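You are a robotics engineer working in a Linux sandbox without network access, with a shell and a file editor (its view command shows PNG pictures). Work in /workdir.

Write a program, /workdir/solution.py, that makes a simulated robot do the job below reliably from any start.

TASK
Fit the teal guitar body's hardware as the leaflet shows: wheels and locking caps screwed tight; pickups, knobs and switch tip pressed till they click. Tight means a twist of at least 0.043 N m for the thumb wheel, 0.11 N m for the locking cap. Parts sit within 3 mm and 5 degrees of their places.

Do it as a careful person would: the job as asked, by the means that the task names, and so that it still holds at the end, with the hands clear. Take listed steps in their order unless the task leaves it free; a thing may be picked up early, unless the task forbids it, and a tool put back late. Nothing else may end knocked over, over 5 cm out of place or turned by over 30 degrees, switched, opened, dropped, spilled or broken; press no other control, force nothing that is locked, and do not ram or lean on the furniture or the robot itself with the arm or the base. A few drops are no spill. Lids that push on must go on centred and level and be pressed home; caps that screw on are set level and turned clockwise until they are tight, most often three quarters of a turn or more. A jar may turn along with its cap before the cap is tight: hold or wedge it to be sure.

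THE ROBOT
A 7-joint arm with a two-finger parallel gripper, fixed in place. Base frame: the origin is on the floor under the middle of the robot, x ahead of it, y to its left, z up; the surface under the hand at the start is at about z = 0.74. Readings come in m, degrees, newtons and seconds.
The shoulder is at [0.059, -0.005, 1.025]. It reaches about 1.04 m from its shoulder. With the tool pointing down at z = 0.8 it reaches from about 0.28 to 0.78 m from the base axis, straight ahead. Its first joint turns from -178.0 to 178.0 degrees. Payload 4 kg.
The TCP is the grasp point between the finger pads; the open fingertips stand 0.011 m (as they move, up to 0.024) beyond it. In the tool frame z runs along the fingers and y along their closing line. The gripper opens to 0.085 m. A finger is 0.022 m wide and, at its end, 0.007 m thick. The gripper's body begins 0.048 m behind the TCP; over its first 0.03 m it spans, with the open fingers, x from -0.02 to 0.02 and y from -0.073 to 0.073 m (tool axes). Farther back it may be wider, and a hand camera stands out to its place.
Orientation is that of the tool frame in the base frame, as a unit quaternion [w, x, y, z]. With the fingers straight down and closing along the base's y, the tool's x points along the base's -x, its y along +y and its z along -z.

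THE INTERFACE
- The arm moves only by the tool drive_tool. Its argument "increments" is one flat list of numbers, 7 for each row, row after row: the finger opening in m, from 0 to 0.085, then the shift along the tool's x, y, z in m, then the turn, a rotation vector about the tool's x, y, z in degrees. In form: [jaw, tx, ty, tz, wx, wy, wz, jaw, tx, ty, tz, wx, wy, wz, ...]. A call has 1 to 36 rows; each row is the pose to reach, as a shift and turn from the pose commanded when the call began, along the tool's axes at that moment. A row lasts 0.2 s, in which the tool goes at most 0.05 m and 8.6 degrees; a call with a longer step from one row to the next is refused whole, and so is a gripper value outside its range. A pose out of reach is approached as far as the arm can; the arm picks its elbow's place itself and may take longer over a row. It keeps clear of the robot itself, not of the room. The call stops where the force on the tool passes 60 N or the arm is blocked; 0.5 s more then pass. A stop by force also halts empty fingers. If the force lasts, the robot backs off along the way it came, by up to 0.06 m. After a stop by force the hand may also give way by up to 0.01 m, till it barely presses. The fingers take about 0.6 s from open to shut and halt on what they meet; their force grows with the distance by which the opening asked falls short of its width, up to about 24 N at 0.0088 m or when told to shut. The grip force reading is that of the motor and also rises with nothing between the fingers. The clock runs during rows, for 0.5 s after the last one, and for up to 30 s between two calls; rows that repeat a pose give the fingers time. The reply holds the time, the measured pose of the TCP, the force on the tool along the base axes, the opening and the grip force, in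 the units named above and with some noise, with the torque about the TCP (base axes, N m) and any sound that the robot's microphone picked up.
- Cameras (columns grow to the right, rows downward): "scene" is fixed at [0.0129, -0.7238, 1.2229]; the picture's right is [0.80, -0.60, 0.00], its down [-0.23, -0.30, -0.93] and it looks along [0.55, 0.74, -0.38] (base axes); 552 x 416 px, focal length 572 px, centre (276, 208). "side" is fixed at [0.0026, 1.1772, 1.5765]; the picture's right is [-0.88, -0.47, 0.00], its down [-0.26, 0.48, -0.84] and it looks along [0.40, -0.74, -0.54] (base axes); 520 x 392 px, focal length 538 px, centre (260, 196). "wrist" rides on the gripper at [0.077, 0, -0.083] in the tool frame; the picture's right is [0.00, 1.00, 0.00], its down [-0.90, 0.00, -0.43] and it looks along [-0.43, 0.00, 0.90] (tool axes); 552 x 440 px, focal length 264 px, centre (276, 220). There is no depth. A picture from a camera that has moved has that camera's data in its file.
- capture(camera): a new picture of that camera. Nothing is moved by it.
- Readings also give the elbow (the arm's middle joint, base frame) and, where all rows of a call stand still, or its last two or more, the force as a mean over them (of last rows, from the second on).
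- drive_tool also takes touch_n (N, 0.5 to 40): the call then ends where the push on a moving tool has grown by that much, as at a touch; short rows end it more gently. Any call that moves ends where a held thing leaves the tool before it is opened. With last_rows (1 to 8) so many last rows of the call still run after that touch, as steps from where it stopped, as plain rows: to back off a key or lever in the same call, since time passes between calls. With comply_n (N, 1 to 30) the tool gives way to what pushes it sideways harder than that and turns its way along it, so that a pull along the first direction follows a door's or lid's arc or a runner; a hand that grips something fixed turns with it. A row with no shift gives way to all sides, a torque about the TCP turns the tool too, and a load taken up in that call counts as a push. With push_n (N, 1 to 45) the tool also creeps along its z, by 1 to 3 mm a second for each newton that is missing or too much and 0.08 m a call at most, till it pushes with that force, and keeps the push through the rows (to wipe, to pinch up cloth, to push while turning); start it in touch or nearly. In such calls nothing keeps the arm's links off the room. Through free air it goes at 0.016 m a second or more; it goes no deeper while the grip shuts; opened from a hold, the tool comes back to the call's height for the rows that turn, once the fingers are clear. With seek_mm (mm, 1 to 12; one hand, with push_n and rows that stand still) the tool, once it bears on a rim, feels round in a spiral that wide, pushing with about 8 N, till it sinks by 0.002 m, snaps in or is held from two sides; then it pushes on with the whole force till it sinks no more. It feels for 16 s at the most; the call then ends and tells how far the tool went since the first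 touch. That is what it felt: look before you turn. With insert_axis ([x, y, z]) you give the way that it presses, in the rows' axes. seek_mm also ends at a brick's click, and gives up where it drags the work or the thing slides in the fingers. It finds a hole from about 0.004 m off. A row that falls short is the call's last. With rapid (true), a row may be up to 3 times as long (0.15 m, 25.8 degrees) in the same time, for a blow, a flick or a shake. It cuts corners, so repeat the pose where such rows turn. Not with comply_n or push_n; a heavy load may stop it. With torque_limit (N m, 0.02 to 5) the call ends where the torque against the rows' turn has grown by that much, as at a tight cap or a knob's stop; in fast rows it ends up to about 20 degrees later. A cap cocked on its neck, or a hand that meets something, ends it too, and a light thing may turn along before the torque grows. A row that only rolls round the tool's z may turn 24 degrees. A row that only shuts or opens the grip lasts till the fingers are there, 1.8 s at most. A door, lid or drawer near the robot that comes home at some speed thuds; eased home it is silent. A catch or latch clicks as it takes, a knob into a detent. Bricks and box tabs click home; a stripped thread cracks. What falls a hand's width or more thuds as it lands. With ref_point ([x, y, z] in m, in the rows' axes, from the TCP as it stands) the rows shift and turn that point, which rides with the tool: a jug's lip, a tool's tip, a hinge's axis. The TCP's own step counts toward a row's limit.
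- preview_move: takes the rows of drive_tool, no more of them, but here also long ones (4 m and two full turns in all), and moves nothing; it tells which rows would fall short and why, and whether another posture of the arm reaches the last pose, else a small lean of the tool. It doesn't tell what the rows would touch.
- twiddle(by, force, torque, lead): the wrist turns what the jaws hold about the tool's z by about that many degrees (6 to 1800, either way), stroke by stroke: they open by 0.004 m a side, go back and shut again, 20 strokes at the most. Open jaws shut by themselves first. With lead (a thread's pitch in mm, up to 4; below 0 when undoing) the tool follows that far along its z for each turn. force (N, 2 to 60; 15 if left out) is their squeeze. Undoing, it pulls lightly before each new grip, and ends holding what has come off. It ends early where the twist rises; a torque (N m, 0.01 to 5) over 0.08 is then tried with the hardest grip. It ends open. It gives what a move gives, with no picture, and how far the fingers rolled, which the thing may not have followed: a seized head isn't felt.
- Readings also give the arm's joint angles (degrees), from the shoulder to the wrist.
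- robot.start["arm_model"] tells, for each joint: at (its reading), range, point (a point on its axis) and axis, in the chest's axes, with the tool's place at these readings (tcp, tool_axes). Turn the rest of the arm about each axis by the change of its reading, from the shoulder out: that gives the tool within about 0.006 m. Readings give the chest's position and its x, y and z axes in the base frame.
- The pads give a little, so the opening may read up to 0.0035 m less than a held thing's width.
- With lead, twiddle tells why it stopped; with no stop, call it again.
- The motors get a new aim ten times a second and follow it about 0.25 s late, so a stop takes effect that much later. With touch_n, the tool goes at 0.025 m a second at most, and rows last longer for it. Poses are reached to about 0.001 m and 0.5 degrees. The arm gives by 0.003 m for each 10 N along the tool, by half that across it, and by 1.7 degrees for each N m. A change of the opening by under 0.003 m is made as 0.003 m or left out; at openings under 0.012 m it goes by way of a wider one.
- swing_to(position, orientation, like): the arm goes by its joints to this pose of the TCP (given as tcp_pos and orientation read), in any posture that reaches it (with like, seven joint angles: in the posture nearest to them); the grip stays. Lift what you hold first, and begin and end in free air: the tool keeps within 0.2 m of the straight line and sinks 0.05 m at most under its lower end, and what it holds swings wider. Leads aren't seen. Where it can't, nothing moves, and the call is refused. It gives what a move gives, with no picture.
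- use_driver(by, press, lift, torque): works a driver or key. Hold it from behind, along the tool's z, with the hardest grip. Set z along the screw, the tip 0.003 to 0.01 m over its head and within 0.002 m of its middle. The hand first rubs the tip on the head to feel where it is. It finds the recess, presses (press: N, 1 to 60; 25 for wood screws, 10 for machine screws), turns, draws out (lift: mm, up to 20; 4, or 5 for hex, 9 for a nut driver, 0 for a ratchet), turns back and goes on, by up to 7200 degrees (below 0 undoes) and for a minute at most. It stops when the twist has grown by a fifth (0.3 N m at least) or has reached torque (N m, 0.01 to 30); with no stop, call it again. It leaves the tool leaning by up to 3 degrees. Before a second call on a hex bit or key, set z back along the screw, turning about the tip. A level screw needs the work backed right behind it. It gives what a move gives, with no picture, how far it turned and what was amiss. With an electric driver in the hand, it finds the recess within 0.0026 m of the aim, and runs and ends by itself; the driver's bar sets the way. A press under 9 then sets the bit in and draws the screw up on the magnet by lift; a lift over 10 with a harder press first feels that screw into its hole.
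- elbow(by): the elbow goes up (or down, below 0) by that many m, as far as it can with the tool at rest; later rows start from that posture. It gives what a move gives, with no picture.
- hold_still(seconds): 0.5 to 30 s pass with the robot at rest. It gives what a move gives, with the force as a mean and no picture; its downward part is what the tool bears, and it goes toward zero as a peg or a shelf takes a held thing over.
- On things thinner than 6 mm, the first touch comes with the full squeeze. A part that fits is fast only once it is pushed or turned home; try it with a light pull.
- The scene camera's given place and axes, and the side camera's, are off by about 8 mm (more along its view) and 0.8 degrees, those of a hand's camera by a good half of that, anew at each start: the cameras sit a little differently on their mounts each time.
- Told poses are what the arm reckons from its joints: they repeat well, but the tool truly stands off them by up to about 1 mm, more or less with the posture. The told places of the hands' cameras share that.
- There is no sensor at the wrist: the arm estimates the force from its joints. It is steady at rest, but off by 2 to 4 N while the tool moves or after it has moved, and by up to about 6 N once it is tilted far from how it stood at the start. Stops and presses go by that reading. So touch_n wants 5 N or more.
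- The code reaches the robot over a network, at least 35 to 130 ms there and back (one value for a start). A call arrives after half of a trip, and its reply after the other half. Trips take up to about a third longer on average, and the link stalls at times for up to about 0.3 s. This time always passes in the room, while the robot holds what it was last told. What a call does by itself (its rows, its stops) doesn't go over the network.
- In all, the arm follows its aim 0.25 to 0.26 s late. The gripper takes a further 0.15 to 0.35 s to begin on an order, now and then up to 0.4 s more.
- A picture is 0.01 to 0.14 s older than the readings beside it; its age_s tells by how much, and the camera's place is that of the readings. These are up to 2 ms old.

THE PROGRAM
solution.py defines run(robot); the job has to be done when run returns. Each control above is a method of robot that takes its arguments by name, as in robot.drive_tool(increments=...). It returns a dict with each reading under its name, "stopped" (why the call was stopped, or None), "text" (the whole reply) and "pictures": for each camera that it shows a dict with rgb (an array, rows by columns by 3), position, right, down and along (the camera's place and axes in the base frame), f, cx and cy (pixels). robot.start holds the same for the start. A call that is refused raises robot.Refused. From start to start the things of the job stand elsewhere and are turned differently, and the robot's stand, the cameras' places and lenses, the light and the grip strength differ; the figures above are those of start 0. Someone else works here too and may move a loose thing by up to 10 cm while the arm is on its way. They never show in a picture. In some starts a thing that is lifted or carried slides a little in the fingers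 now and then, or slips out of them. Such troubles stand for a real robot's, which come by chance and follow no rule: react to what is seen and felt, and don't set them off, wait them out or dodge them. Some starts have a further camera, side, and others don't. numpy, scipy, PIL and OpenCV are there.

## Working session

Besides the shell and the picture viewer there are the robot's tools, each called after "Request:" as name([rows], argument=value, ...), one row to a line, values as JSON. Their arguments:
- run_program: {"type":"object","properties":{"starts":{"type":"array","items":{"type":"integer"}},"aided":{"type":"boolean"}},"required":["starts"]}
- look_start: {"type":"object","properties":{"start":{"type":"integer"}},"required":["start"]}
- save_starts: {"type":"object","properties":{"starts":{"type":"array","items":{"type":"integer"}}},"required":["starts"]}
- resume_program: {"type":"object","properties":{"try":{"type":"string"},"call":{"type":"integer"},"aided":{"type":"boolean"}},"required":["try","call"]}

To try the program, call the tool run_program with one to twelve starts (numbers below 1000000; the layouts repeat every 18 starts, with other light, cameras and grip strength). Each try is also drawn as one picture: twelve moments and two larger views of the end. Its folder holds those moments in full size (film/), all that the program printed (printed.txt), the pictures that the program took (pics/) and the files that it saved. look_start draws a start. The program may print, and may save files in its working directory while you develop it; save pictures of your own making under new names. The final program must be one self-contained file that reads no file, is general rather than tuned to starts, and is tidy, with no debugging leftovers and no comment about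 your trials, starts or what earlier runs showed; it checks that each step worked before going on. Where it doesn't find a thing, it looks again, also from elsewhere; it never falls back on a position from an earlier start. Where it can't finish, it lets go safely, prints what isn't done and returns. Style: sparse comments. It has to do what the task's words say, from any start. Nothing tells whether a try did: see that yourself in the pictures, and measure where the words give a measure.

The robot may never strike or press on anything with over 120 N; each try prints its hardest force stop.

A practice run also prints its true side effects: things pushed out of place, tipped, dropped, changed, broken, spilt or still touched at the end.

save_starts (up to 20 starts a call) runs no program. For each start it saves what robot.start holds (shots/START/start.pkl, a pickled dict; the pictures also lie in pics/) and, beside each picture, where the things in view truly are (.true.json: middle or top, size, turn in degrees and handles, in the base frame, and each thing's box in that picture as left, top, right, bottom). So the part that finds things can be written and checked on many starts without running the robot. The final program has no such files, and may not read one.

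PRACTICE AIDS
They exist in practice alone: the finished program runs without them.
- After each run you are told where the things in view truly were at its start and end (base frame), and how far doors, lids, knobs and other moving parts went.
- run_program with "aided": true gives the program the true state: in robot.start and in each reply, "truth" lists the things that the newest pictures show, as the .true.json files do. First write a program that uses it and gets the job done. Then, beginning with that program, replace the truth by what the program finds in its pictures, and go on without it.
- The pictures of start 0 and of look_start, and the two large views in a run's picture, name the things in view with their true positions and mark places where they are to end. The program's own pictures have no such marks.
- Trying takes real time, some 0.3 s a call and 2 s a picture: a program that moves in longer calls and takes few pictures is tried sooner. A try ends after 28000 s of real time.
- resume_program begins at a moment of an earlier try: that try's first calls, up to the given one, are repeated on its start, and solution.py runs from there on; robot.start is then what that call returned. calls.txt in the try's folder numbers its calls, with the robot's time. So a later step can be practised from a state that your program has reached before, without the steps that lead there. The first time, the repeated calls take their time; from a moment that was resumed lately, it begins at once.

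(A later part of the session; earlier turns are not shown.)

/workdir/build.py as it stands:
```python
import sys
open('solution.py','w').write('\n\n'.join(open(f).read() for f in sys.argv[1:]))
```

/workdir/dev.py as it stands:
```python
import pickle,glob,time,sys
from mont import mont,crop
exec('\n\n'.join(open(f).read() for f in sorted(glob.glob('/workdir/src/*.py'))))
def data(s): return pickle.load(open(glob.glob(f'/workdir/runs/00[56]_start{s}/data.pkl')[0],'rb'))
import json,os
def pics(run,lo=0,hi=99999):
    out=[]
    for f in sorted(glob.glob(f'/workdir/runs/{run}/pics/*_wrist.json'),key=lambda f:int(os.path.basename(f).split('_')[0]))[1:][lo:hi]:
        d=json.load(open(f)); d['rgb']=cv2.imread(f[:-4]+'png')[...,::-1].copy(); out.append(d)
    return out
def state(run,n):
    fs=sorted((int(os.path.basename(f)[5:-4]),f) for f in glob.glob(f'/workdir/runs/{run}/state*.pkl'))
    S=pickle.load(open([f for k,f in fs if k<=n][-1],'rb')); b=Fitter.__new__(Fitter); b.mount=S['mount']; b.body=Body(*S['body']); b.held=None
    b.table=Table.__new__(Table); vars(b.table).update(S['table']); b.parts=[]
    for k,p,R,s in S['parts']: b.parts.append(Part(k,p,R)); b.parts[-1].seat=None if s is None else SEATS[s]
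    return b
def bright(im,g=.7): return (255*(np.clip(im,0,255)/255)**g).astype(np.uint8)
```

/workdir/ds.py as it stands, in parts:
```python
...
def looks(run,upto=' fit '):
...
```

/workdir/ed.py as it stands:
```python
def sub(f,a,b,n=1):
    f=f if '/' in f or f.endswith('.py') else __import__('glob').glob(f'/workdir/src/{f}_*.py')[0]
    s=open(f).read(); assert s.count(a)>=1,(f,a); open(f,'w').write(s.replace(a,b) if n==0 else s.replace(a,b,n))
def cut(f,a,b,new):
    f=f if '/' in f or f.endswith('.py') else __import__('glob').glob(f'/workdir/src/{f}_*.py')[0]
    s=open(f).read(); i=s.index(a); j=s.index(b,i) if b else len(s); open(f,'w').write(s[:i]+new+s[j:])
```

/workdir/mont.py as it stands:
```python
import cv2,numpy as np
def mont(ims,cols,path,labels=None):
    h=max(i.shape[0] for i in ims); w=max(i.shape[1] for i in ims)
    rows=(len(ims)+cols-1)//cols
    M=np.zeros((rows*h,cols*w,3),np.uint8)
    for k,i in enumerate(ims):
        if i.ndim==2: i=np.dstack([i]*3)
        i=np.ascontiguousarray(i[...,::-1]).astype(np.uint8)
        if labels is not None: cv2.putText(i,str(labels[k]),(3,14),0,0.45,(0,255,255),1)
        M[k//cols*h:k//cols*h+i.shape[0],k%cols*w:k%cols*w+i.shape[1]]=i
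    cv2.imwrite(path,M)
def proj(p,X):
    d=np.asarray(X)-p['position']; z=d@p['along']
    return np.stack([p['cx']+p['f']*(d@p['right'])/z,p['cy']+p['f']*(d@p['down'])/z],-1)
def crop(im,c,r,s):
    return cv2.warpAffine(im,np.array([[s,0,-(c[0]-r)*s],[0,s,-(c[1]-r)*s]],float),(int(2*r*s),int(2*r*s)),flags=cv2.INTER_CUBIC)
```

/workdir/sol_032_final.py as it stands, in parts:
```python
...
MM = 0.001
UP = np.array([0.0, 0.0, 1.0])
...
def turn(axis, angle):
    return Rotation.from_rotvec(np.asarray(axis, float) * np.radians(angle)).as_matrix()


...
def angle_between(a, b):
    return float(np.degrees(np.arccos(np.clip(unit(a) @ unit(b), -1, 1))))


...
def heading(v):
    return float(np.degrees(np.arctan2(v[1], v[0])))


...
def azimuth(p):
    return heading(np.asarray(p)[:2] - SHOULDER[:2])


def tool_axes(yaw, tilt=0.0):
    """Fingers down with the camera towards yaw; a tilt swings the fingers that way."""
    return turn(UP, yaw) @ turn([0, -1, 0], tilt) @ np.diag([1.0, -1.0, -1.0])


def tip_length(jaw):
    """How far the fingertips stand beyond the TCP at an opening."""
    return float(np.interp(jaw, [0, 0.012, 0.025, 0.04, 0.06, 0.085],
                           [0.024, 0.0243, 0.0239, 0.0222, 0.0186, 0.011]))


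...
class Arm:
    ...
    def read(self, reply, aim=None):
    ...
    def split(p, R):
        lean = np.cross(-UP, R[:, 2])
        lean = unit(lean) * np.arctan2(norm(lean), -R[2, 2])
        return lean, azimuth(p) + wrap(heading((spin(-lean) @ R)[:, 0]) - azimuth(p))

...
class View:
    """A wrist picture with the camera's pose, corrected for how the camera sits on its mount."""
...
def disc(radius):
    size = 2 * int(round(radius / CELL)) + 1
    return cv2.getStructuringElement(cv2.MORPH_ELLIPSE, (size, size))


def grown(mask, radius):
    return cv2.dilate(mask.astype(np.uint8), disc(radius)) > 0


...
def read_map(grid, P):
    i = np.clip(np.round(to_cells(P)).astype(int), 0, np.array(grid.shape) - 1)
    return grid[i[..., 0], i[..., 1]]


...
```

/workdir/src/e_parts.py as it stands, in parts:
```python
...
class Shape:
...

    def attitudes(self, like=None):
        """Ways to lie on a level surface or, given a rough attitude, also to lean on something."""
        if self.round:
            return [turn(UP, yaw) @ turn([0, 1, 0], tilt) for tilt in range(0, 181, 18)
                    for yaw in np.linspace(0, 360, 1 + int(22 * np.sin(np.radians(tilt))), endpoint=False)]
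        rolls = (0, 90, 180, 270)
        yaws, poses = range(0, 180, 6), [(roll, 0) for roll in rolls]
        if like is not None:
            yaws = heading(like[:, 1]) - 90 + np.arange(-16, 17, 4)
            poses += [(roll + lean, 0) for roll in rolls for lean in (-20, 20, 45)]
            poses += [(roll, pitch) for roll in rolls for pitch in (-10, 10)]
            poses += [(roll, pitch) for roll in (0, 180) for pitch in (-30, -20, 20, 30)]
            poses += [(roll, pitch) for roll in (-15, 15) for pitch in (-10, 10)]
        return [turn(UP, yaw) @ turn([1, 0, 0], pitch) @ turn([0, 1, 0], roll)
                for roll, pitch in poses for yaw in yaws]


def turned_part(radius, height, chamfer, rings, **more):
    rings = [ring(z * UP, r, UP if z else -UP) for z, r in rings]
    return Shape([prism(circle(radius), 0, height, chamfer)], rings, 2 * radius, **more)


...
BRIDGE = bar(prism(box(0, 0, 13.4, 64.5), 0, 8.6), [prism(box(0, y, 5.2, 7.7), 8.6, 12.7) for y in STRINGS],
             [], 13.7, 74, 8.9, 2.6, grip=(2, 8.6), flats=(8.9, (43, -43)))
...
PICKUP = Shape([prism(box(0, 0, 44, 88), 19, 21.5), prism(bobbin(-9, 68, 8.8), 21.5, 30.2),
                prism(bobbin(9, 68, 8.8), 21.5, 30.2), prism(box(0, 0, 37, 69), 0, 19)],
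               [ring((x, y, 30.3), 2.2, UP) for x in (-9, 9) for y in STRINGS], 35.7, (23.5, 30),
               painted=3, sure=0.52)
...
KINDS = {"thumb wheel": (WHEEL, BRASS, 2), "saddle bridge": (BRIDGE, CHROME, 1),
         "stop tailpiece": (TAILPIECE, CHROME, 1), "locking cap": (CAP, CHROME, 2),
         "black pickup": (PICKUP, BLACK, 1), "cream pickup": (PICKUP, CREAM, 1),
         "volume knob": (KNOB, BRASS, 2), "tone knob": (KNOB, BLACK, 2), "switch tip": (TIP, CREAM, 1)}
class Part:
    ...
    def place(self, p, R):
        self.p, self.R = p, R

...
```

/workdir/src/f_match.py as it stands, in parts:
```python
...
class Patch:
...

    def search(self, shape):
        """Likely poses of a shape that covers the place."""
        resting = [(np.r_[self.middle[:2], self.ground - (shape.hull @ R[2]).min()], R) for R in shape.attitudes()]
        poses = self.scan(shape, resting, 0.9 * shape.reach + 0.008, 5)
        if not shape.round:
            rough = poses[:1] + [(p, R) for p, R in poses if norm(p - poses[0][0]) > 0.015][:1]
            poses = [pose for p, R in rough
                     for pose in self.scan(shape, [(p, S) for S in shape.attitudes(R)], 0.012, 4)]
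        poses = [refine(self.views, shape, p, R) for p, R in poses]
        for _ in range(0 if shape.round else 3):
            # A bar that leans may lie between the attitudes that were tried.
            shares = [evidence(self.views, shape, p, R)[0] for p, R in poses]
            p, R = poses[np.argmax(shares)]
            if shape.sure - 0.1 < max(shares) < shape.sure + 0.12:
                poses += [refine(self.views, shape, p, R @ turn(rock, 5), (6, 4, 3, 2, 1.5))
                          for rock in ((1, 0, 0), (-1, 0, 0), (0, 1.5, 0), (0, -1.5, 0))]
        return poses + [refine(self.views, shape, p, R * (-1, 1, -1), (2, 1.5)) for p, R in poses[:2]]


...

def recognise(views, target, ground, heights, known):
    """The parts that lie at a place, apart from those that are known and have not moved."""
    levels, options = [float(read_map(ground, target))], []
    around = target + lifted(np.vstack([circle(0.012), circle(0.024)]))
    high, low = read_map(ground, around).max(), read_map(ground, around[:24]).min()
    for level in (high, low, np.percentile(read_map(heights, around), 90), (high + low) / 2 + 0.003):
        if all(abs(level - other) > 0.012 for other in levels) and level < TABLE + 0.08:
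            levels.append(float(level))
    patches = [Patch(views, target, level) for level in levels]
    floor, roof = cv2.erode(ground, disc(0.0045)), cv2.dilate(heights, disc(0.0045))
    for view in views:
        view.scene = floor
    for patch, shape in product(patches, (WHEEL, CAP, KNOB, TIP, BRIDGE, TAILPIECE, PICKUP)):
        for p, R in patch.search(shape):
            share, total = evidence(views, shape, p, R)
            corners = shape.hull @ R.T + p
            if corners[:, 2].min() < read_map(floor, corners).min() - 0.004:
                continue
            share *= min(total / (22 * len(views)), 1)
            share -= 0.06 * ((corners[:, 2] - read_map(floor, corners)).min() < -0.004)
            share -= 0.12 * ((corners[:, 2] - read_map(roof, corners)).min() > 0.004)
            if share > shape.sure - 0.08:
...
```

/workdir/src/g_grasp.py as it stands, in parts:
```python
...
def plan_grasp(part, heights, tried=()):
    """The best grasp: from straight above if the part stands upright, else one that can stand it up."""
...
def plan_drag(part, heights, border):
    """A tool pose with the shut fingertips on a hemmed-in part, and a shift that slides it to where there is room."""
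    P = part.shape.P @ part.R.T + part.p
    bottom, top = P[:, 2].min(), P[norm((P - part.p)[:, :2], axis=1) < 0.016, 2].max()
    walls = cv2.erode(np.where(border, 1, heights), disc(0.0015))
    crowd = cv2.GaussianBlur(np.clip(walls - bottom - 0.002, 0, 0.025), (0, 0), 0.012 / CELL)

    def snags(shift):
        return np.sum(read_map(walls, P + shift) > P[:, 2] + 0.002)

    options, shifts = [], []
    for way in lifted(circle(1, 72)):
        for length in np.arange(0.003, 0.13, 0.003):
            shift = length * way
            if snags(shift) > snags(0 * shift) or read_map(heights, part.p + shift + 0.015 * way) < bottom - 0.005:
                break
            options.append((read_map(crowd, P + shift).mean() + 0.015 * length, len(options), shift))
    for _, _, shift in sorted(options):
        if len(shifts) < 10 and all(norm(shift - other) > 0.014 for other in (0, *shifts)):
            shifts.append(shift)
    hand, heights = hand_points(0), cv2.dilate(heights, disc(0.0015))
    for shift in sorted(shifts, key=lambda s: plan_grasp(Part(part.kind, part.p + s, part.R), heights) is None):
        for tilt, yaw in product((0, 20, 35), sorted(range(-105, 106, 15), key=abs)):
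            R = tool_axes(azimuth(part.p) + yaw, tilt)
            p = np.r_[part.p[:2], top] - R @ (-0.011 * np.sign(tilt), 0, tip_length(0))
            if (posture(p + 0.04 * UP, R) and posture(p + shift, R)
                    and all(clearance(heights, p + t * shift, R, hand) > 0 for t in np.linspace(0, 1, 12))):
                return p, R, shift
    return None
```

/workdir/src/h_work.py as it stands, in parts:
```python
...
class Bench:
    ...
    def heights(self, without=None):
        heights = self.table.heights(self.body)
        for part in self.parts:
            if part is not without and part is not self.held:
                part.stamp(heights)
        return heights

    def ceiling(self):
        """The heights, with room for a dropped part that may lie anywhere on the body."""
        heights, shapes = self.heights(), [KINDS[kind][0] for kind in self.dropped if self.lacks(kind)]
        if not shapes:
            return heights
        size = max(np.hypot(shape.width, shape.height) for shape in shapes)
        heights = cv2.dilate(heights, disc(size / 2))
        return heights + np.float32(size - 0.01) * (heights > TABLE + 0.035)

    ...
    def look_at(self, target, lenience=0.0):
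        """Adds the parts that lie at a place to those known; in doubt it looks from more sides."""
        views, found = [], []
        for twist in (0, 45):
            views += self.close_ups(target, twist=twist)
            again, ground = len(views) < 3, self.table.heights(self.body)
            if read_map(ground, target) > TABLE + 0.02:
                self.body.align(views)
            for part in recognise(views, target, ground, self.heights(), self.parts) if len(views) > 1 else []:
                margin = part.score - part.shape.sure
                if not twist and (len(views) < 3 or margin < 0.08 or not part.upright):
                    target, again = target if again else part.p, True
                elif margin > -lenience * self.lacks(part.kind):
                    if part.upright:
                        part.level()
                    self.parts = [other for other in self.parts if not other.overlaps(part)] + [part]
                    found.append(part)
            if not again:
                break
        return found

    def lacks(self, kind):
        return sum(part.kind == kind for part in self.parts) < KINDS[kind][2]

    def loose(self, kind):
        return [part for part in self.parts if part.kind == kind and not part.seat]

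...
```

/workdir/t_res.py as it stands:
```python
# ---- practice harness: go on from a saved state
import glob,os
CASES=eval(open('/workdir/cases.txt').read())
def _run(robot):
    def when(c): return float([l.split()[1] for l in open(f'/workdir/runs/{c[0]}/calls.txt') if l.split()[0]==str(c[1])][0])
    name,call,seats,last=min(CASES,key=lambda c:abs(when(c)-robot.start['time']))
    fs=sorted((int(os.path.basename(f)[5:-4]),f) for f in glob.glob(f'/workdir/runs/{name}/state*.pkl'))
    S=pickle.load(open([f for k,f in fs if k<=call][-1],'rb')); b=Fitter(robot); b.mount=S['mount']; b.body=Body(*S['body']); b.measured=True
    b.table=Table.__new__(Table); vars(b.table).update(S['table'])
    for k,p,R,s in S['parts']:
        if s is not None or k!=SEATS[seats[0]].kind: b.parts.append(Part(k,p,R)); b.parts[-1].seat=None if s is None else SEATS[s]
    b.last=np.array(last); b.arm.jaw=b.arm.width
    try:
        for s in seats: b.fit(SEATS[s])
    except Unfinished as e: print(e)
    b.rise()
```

View /workdir/v/a.png

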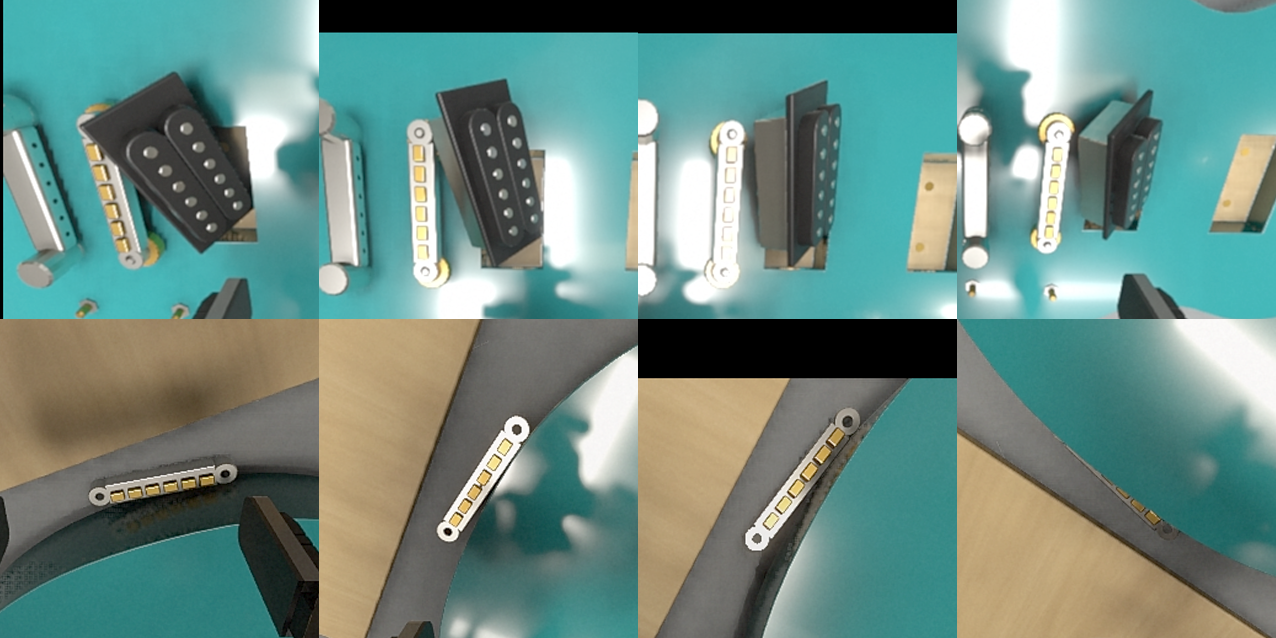

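```bash
cd /workdir && cp -r src src_036 && python3 - <<'E'
from ed import *
cut('e','''    def attitudes(self, like=None):''','''

def turned_part''','''    def attitudes(self, like=None, lodged=False):
        """Ways to lie on a level surface or, if lodged or given a rough attitude, also to lean on something."""
        if self.round:
            return [turn(UP, yaw) @ turn([0, 1, 0], tilt) for tilt in range(0, 181, 18)
                    for yaw in np.linspace(0, 360, 1 + int(22 * np.sin(np.radians(tilt))), endpoint=False)]
        rolls = (0, 90, 180, 270)
        yaws, poses = range(0, 180, 6), [(roll, 0) for roll in rolls]
        if lodged:
            poses += product((-75, -45, -15, 15, 45, 75), (-25, 25) if like is None else (-28, -20, -10, 10, 20, 28))
        if like is not None:
            yaws = heading(like[:, 1]) - 90 + np.arange(-16, 17, 4)
            poses += [(roll + lean, 0) for roll in rolls for lean in (-20, 20, 45)]
            poses += [(roll, pitch) for roll in rolls for pitch in (-10, 10)]
            poses += [(roll, pitch) for roll in (0, 180) for pitch in (-30, -20, 20, 30)]
            poses += [(roll, pitch) for roll in (-15, 15) for pitch in (-10, 10)]
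        return [turn(UP, yaw) @ turn([1, 0, 0], pitch) @ turn([0, 1, 0], roll)
                for roll, pitch in poses for yaw in yaws]
''')
sub('f','''    def search(self, shape):
        """Likely poses of a shape that covers the place."""
        resting = [(np.r_[self.middle[:2], self.ground - (shape.hull @ R[2]).min()], R) for R in shape.attitudes()]
''','''    def search(self, shape, lodged):
        """Likely poses of a shape that covers the place."""
        resting = [(np.r_[self.middle[:2], self.ground - (shape.hull @ R[2]).min()], R)
                   for R in shape.attitudes(None, lodged)]
''')
sub('f','for S in shape.attitudes(R)]','for S in shape.attitudes(R, lodged)]')
sub('f','def recognise(views, target, ground, heights, known):','def recognise(views, target, ground, heights, known, lost):')
sub('f','patch.search(shape):','patch.search(shape, shape in lost and len(levels) > 1):')
sub('h','''            for part in recognise(views, target, ground, self.heights(), self.parts) if len(views) > 1 else []:
''','''            seen = recognise(views, target, ground, self.heights(), self.parts, self.lost()) if len(views) > 1 else []
            for part in seen:
''')
sub('h','''        heights, shapes = self.heights(), [KINDS[kind][0] for kind in self.dropped if self.lacks(kind)]
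        if not shapes:
            return heights
        size = max(np.hypot(shape.width, shape.height) for shape in shapes)
''','''        heights = self.heights()
        if not self.lost():
            return heights
        size = max(np.hypot(shape.width, shape.height) for shape in self.lost())
''')
sub('h','''    def loose(self, kind):''','''    def lost(self):
        return [KINDS[kind][0] for kind in self.dropped if self.lacks(kind)]

    def loose(self, kind):''')
sub('g','''        for tilt, yaw in product((0, 20, 35), sorted(range(-105, 106, 15), key=abs)):
            R = tool_axes(azimuth(part.p) + yaw, tilt)
            p = np.r_[part.p[:2], top] - R @ (-0.011 * np.sign(tilt), 0, tip_length(0))
''','''        for (tilt, aside), yaw in product(((0, 0), (20, -11), (35, -11), (0, 8), (0, -8)),
                                          sorted(range(-105, 106, 15), key=abs)):
            R = tool_axes(azimuth(part.p) + yaw, tilt)
            p = np.r_[part.p[:2], top] - R @ (aside * MM, 0, tip_length(0))
''')
E
cat > t63.py <<'E'
from dev import *
for run,call,lo,tg,kind in (('036_start7201',765,189,[0.5469, 0.0096, 0.7892],'black pickup'),('036_start7201',834,211,[0.573, -0.014, 0.787],'black pickup'),('036_start7201',846,215,[0.525, -0.0335, 0.787],'black pickup'),('035_start7203',719,183,[0.5397,0.1708,0.8055],'black pickup'),('035_start7209',445,125,[0.4719,-0.3513,0.7737],'stop tailpiece'),('036_start7208',506,143,[0.5688, 0.2463, 0.747],'saddle bridge'))[int(sys.argv[1])::2]:
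    F=state(run,call); F.dropped={kind}; F.parts=[p for p in F.parts if p.kind!=kind]
    vs=[View(q,F.mount) for q in pics(run,lo,lo+4)]; G=F.table.heights(F.body); t=time.time(); print(run,call)
    for p in recognise(vs,np.array(tg),G,F.heights(),F.parts,F.lost()):
        print('  %.0fs'%(time.time()-t),end=' ')
        g=plan_grasp(p,F.heights())
        print(p.kind,p.p.round(4),round(p.tilt),round(p.score,2),g and (float(g.jaw),round(angle_between(g.R[:,2],-UP)),g.offset.round(3)))
        if not g:
            d=plan_drag(p,F.heights(),grown(~F.table.top,.03)); print('   drag',d and (d[0].round(3),heading(d[1][:,0]),d[2].round(3),plan_grasp(Part(p.kind,p.p+d[2],p.R),F.heights()) is not None))
    print('  ',time.time()-t)
E
export OMP_NUM_THREADS=1 OPENBLAS_NUM_THREADS=1; python3 t63.py 0 > o1.txt 2>&1 & python3 t63.py 1 > o2.txt 2>&1; wait; cat o1.txt o2.txt
```

```text
036_start7201 765
  15s black pickup [ 0.5401 -0.0083  0.7993] 49 0.63 (0.05, 40, array([ 0.014, -0.   ,  0.03 ]))
   15.515389442443848
036_start7201 846
  10s black pickup [ 0.5401 -0.0079  0.799 ] 48 0.65 (0.05, 40, array([0.014, 0.   , 0.03 ]))
   9.762762784957886
035_start7209 445
  17s stop tailpiece [ 0.4644 -0.3576  0.7711] 33 0.81 (0.032, 11, array([0.008, 0.   , 0.021]))
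   17.10395336151123
036_start7201 834
  11s black pickup [ 0.5401 -0.0081  0.7993] 48 0.66 (0.05, 40, array([0.014, 0.   , 0.03 ]))
   10.719096899032593
035_start7203 719
  12s black pickup [0.5431 0.1535 0.8136] 60 0.65 (0.057, 5, array([0.   , 0.   , 0.026]))
   11.67682409286499
036_start7208 506
  18s saddle bridge [0.5805 0.2426 0.7467] 1 0.74 None
   drag (array([0.577, 0.25 , 0.777]), -65.00917593474588, array([0.066, 0.006, 0.   ]), True)
   20.623405933380127
```

```bash
cd /workdir && cat > t67.py <<'E'
from dev import *
from ds import looks
cv2.setNumThreads(1)
run='036_start7201'; L=[x for x in looks(run,None) if 830<x[0]<3100]; F=state(run,765); G=F.table.heights(F.body)
F.parts=[p for p in F.parts if p.seat]; H=F.heights()
L=[x for x in L if read_map(cv2.dilate(G,disc(.02)),x[3])>.77 and norm(x[3][:2]-(0.54,-0.008))>.045][int(sys.argv[1])::2][:9]
for c,lo,hi,tg,l in L:
    vs=[View(q,F.mount) for q in pics(run,lo,min(hi,lo+4))]
    print(c,tg,[(p.kind,p.p.round(3).tolist(),round(p.tilt),round(float(p.score),2)) for p in recognise(vs,tg,G,H,F.parts,[PICKUP,BRIDGE])],flush=True)
E
export OMP_NUM_THREADS=1 OPENBLAS_NUM_THREADS=1; timeout 200 python3 t67.py 0 > o1.txt 2>&1 & timeout 200 python3 t67.py 1 > o2.txt 2>&1; wait; cat o1.txt o2.txt
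cat > cases.txt <<'E'
[('036_start7208',504,[2],[0.5688,0.2463,0.747]),('036_start7201',763,[6],[0.5469,0.0096,0.7892])]
E
sed -i 's/    b.last=np.array(last); b.arm.jaw=b.arm.width/    b.last=np.array(last); b.arm.jaw=b.arm.width; b.dropped={SEATS[seats[0]].kind}/' t_res.py; python3 build.py src/*.py t_dev.py t_res.py
```

```text
858 [ 0.642 -0.023  0.751] []
894 [0.669 0.031 0.751] []
987 [ 0.4995 -0.1985  0.787 ] []
1011 [ 0.4245 -0.1865  0.787 ] []
1047 [ 0.4935 -0.023   0.787 ] [('black pickup', [0.541, -0.008, 0.798], 47, 0.63)]
1128 [0.6555 0.145  0.751 ] []
1152 [ 0.618  -0.1775  0.787 ] []
1188 [0.4335 0.0205 0.787 ] []
1224 [0.4365 0.082  0.787 ] []
882 [ 0.5235 -0.1385  0.787 ] []
906 [ 0.495  -0.0065  0.787 ] [('black pickup', [0.54, -0.008, 0.799], 49, 0.63)]
999 [0.414  0.1615 0.751 ] []
1023 [ 0.3915 -0.0065  0.751 ] []
1059 [0.5175 0.19   0.751 ] []
1140 [ 0.4875 -0.17    0.787 ] []
1176 [ 0.636  -0.0425  0.751 ] []
1200 [ 0.6375 -0.095   0.751 ] []
1236 [ 0.552  -0.1205  0.787 ] []
```

Request:
resume_program(try="036_start7208", call=504)

```text
start 7208: the program ran to its end; ended at 1131 s after 93 calls; force stops 0; side effects: none; picture: runs/037_start7208/film.png
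truly, at the start (base frame, m): guitar body middle [0.551, 0.029, 0.773], turned -92.0 degrees; saddle bridge middle [0.541, 0.494, 0.746], turned 25.0 degrees; stop tailpiece middle [0.446, -0.278, 0.755], turned 136.0 degrees; thumb wheel middle [0.383, 0.359, 0.744], turned -73.0 degrees; locking cap middle [0.535, -0.238, 0.756], turned 79.0 degrees; thumb wheel middle [0.568, 0.361, 0.753], turned -148.0 degrees; locking cap middle [0.36, -0.363, 0.747], turned 125.0 degrees; guitar pickup middle [0.75, -0.25, 0.755], turned 86.0 degrees; guitar pickup middle [0.735, 0.456, 0.755], turned 143.0 degrees; volume knob middle [0.637, -0.242, 0.756], turned 17.0 degrees; volume knob middle [0.546, -0.408, 0.747], turned 41.0 degrees; tone knob middle [0.452, 0.464, 0.747], turned 145.0 degrees; tone knob middle [0.466, 0.411, 0.756], turned -179.0 degrees; switch tip middle [0.519, -0.302, 0.755], turned 34.0 degrees; beige hardware board middle [0.565, 0.344, 0.744], turned -92.0 degrees
truly, at the end (base frame, m): guitar body middle [0.551, 0.029, 0.773], turned -92.0 degrees; saddle bridge middle [0.555, 0.079, 0.799], turned 87.0 degrees; stop tailpiece middle [0.446, -0.278, 0.755], turned 136.0 degrees; thumb wheel middle [0.518, 0.081, 0.788], turned -118.0 degrees; locking cap middle [0.535, -0.238, 0.756], turned 79.0 degrees; thumb wheel middle [0.592, 0.078, 0.788], turned 166.0 degrees; locking cap middle [0.36, -0.363, 0.747], turned 125.0 degrees; guitar pickup middle [0.75, -0.25, 0.755], turned 86.0 degrees; guitar pickup middle [0.735, 0.456, 0.755], turned 143.0 degrees; volume knob middle [0.637, -0.242, 0.756], turned 17.0 degrees; volume knob middle [0.546, -0.408, 0.747], turned 41.0 degrees; tone knob middle [0.452, 0.464, 0.747], turned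 145.0 degrees; tone knob middle [0.466, 0.411, 0.756], turned -179.0 degrees; switch tip middle [0.519, -0.302, 0.755], turned 34.0 degrees; brown hardware board middle [0.543, -0.275, 0.744], turned -90.0 degrees
```

```bash
cd /workdir && cut -c1-200 runs/037_start7208/log.txt | head -50
```

```text
c0 p0 fit [saddle bridge -48,0]
  c0 p0 fetch saddle bridge
    c0 p0 rise  -> None 
    c2 p0 look_at [0.5688, 0.2463, 0.747] 0.0500 -> (<saddle bridge [0.5804, 0.2428, 0.7463] T0 s0.76>) 
      c27 p8 feel_down [0.5831, 0.2503, 0.7716] -> 0.0049 
      ! drive_tool 8 [0.6661, 0.252, 0.7766] 0.0 [-2.2, 0.3, 8.2] []
    c26 p8 drag <saddle bridge [0.5804, 0.2428, 0.7463] T0 s0.76> -> True 
    c30 p8 look_at [0.6634, 0.2445, 0.7463] 0.0500 -> (<saddle bridge [0.6621, 0.2441, 0.7465] T0 s0.84>) 
      c46 p13 feel_down [0.6857, 0.2391, 0.7684] 0.0040 7 -> -0.0008 
      shut 0.0139
    c42 p12 pick <saddle bridge [0.6621, 0.2441, 0.7465] T0 s0.84> G(straight=False tilt10 yaw-12 jaw0.022 off[-19.9, 0.0, 25.7]) -> True w0.0139 j[18.0, 75.0, 0.0, 26.0, -5.0, 88.0, -30.0]
    c48 p13 put_down 
      c49 p13 feel_down [0.6229, 0.3423, 0.7715] -> 0.0051 
    c52 p13 look_at [0.5998, 0.3337, 0.7555] 0.0500 -> (<saddle bridge [0.5999, 0.334, 0.7557] T0 s0.85>) 
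      c68 p18 feel_down [0.5999, 0.334, 0.7756] 0.0040 7 -> -0.0005 
      shut 0.0139
    c64 p17 pick <saddle bridge [0.5999, 0.334, 0.7557] T0 s0.85> G(straight=True tilt0 yaw20 jaw0.028 off[0.0, 0.0, 19.9]) -> True w0.0139 j[31.0, 59.0, -1.0, 60.0, 1.0, 61.0, -12.0]
  c70 p18 set_on [saddle bridge -48,0]
    c70 p18 look_in_hand  -> (V -0.0003 0.6846) 
    c73 p19 look_in_hand  -> (V -0.0005 0.7058) 
    c76 p20 feel_down [0.5542, 0.0793, 0.8154] -> 0.0033 tool xy [0.4 0.2] h 10.8 F[1.0, 0.4, 1.3]
  c79 p20 height_on [saddle bridge -48,0] -> 0.0109 (0.8437 [0.1, 0.1, 0.4] 0.0973)
c91 p24 rise  -> None 
END 93 24 1131.2 119
```

Request:
resume_program(try="036_start7201", call=763)

```text
start 7201: the program ran to its end; ended at 1750 s after 78 calls; force stops 0; side effects: none; picture: runs/038_start7201/film.png
truly, at the start (base frame, m): guitar body middle [0.523, -0.02, 0.773], turned -90.0 degrees; saddle bridge middle [0.495, 0.432, 0.746], turned 118.0 degrees; stop tailpiece middle [0.423, -0.291, 0.755], turned -90.0 degrees; thumb wheel middle [0.583, 0.443, 0.744], turned 164.0 degrees; locking cap middle [0.533, -0.365, 0.756], turned -90.0 degrees; thumb wheel middle [0.498, 0.336, 0.753], turned -109.0 degrees; locking cap middle [0.401, -0.413, 0.749], turned -7.0 degrees; guitar pickup middle [0.615, -0.347, 0.764], turned -115.0 degrees; guitar pickup middle [0.657, 0.254, 0.76], turned 88.0 degrees; volume knob middle [0.429, -0.357, 0.756], turned 171.0 degrees; volume knob middle [0.691, -0.266, 0.747], turned -51.0 degrees; tone knob middle [0.456, 0.335, 0.756], turned -90.0 degrees; tone knob middle [0.412, 0.404, 0.747], turned 171.0 degrees; switch tip middle [0.483, -0.365, 0.757], turned -90.0 degrees; guitar leaflet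 middle [0.838, 0.048, 0.873], turned -97.0 degrees; brown hardware board middle [0.493, -0.325, 0.744], turned -90.0 degrees
truly, at the end (base frame, m): guitar body middle [0.523, -0.02, 0.773], turned -90.0 degrees; saddle bridge middle [0.525, 0.031, 0.799], turned 90.0 degrees; stop tailpiece middle [0.525, 0.079, 0.792], turned -90.0 degrees; thumb wheel middle [0.488, 0.03, 0.788], turned -177.0 degrees; locking cap middle [0.565, 0.079, 0.805], turned -12.0 degrees; thumb wheel middle [0.562, 0.031, 0.788], turned -136.0 degrees; locking cap middle [0.483, 0.078, 0.805], turned 50.0 degrees; guitar pickup middle [0.615, -0.347, 0.764], turned -115.0 degrees; guitar pickup middle [0.525, -0.018, 0.78], turned 90.0 degrees; volume knob middle [0.47, -0.328, 0.756], turned 175.0 degrees; volume knob middle [0.691, -0.266, 0.747], turned -51.0 degrees; tone knob middle [0.456, 0.335, 0.756], turned -90.0 degrees; tone knob middle [0.412, 0.404, 0.747], turned 171.0 degrees; switch tip middle [0.483, -0.365, 0.757], turned -90.0 degrees; brown hardware board middle [0.493, -0.325, 0.744], turned -90.0 degrees
```

```bash
cd /workdir && cut -c1-200 runs/038_start7201/log.txt | head -50
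```

```text
c0 p0 fit [black pickup 0,0]
  c0 p0 fetch black pickup
    c0 p0 rise  -> None 
    c2 p0 look_at [0.5469, 0.0096, 0.7892] 0.0500 -> (<black pickup [0.5399, -0.0081, 0.7994] T49 s0.62>) 
      c30 p9 feel_down [0.5396, -0.0319, 0.8221] 0.0040 7 -> 0.0001 
      shut 0.0355
    c26 p8 pick <black pickup [0.5399, -0.0081, 0.7994] T49 s0.62> G(straight=False tilt40 yaw35 jaw0.05 off[13.9, 0.0, 29.7]) -> True w0.0355 j[-27.0, 62.0, -20.0, 63.0, -9.0, 88.0, 50.0]
    c32 p9 put_down 
      c33 p9 feel_down [0.4412, -0.4749, 0.7828] -> 0.0065 
    c36 p9 look_at [0.4373, -0.476, 0.7565] 0.0500 -> (<black pickup [0.4372, -0.4758, 0.7564] T0 s0.73>) 
      c52 p14 feel_down [0.4372, -0.4758, 0.7875] 0.0040 7 -> -0.0009 
      shut 0.0355
    c48 p13 pick <black pickup [0.4372, -0.4758, 0.7564] T0 s0.73> G(straight=True tilt0 yaw20 jaw0.05 off[0.0, 0.0, 31.1]) -> True w0.0355 j[-56.0, 55.0, -8.0, 68.0, 8.0, 58.0, 66.0]
  c54 p14 set_on [black pickup 0,0]
    c54 p14 look_in_hand  -> (V -0.0003 0.7211) 
    c57 p15 look_in_hand  -> (V -0.0000 0.7049) 
    c60 p16 feel_down [0.5256, -0.0169, 0.8088] -> 0.0035 tool xy [-0.3  0.4] h -15.5 F[-0.2, -0.4, -0.3]
      ! drive_tool 26 [0.525, -0.0175, 0.8103] 0.0355 [-8.4, -1.0, 24.0] ['heard: snap']
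  c64 p16 height_on [black pickup 0,0] -> -0.0166 (0.7407 [-0.4, -0.0, 0.4] 0.5296)
c76 p20 rise  -> None 
END 78 20 1749.6 132
```

```bash
cd /workdir && python3 build.py src/*.py && cp -r src src_039 && cp solution.py sol_039_final.py && python3 - <<'E'
import ast,re
s=open('solution.py').read(); t=ast.parse(s)
print(len(s.split('\n')),'lines; longest',max(map(len,s.split('\n'))))
names=[n.name for n in ast.walk(t) if isinstance(n,(ast.FunctionDef,ast.ClassDef))]
print('unused',[n for n in set(names) if len(re.findall(r'\b'+n+r'\b',s))<2])
print('io',re.findall(r'open\(|pickle|truth|log\.txt|print\(',s))
exec(s,{})
E
diff sol_032_final.py solution.py | grep '^>'
```

```text
1817 lines; longest 120
unused ['run']
io ['print(']
>     def attitudes(self, like=None, lodged=False):
>         """Ways to lie on a level surface or, if lodged or given a rough attitude, also to lean on something."""
>         if lodged:
>             poses += product((-75, -45, -15, 15, 45, 75), (-25, 25) if like is None else (-28, -20, -10, 10, 20, 28))
>         for upper, lower in ((self, other), (other, self)):
>             carries = not lower.shape.round or lower.seat and not upper.shape.round
>             if carries and upper.p[2] > lower.corners()[:, 2].max():
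>                 return False
>     def search(self, shape, lodged):
>         resting = [(np.r_[self.middle[:2], self.ground - (shape.hull @ R[2]).min()], R)
>                    for R in shape.attitudes(None, lodged)]
>                      for pose in self.scan(shape, [(p, S) for S in shape.attitudes(R, lodged)], 0.012, 4)]
>         for _ in range(0 if shape.round else 3):
>             # A bar that leans may lie between the attitudes that were tried.
>             shares = [evidence(self.views, shape, p, R)[0] for p, R in poses]
>             p, R = poses[np.argmax(shares)]
>             if shape.sure - 0.1 < max(shares) < shape.sure + 0.12:
>                 poses += [refine(self.views, shape, p, R @ turn(rock, 5), (6, 4, 3, 2, 1.5))
>                           for rock in ((1, 0, 0), (-1, 0, 0), (0, 1.5, 0), (0, -1.5, 0))]
> def recognise(views, target, ground, heights, known, lost):
>     high, low = read_map(ground, around).max(), read_map(ground, around[:24]).min()
>     for level in (high, low, np.percentile(read_map(heights, around), 90), (high + low) / 2 + 0.003):
>         for p, R in patch.search(shape, shape in lost and len(levels) > 1):
>         if (45 < part.tilt < 135 and abs(incline) < 8) if part.shape.round else width < 0.05:
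>                     cost = abs(tilt) / 40 + abs(roll) / 20 + abs(skew) / 8
>                     if skew and part.shape.round:
>                         # A last resort, which needs the part deep between the pads.
>                         opening, cost = np.ptp(part.corners() @ R[:, 1]), cost + 20 + abs(tilt) / 2
>                     yield aligned, R, width, opening, lines, cost
>     covered = np.vstack([corners, corners / 2])
>     if not shape.round and abs(S[2, 1]) > 0.9:
>         # A bar on its end needs room to be laid over.
>         covered = np.vstack([corners[::4] - length * S[:, 2] for length in np.linspace(0, 2.3 * shape.reach, 8)])
>         outline = covered[:, :2] @ turn(UP, yaw)[:2, :2].T
>         for (tilt, aside), yaw in product(((0, 0), (20, -11), (35, -11), (0, 8), (0, -8)),
>                                           sorted(range(-105, 106, 15), key=abs)):
>             p = np.r_[part.p[:2], top] - R @ (aside * MM, 0, tip_length(0))
>         self.dropped = set()
>     def ceiling(self):
>         """The heights, with room for a dropped part that may lie anywhere on the body."""
>         heights = self.heights()
>         if not self.lost():
>             return heights
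>         size = max(np.hypot(shape.width, shape.height) for shape in self.lost())
>         heights = cv2.dilate(heights, disc(size / 2))
>         return heights + np.float32(size - 0.01) * (heights > TABLE + 0.035)
> 
>         heights, gap = np.maximum(self.ceiling(), TABLE + 0.055), 0.012
>             heights, gap = np.maximum(self.ceiling(), TABLE + BODY_HEIGHT), 0.008
>         heights, hand = self.ceiling(), hand_points(0.085)
>         poses = viewpoints(target, self.ceiling(), size, twist)
>             seen = recognise(views, target, ground, self.heights(), self.parts, self.lost()) if len(views) > 1 else []
>             for part in seen:
>     def lost(self):
>         return [KINDS[kind][0] for kind in self.dropped if self.lacks(kind)]
> 
>             if part.shape.round and not grasp.straight and 0.006 < arm.width < 2 * part.shape.reach + 0.002:
>                 # It may have turned or wedged in the jaws, but can still be taken to a free place.
>                 grasp.width = arm.width
>             self.dropped.add(part.kind)
```

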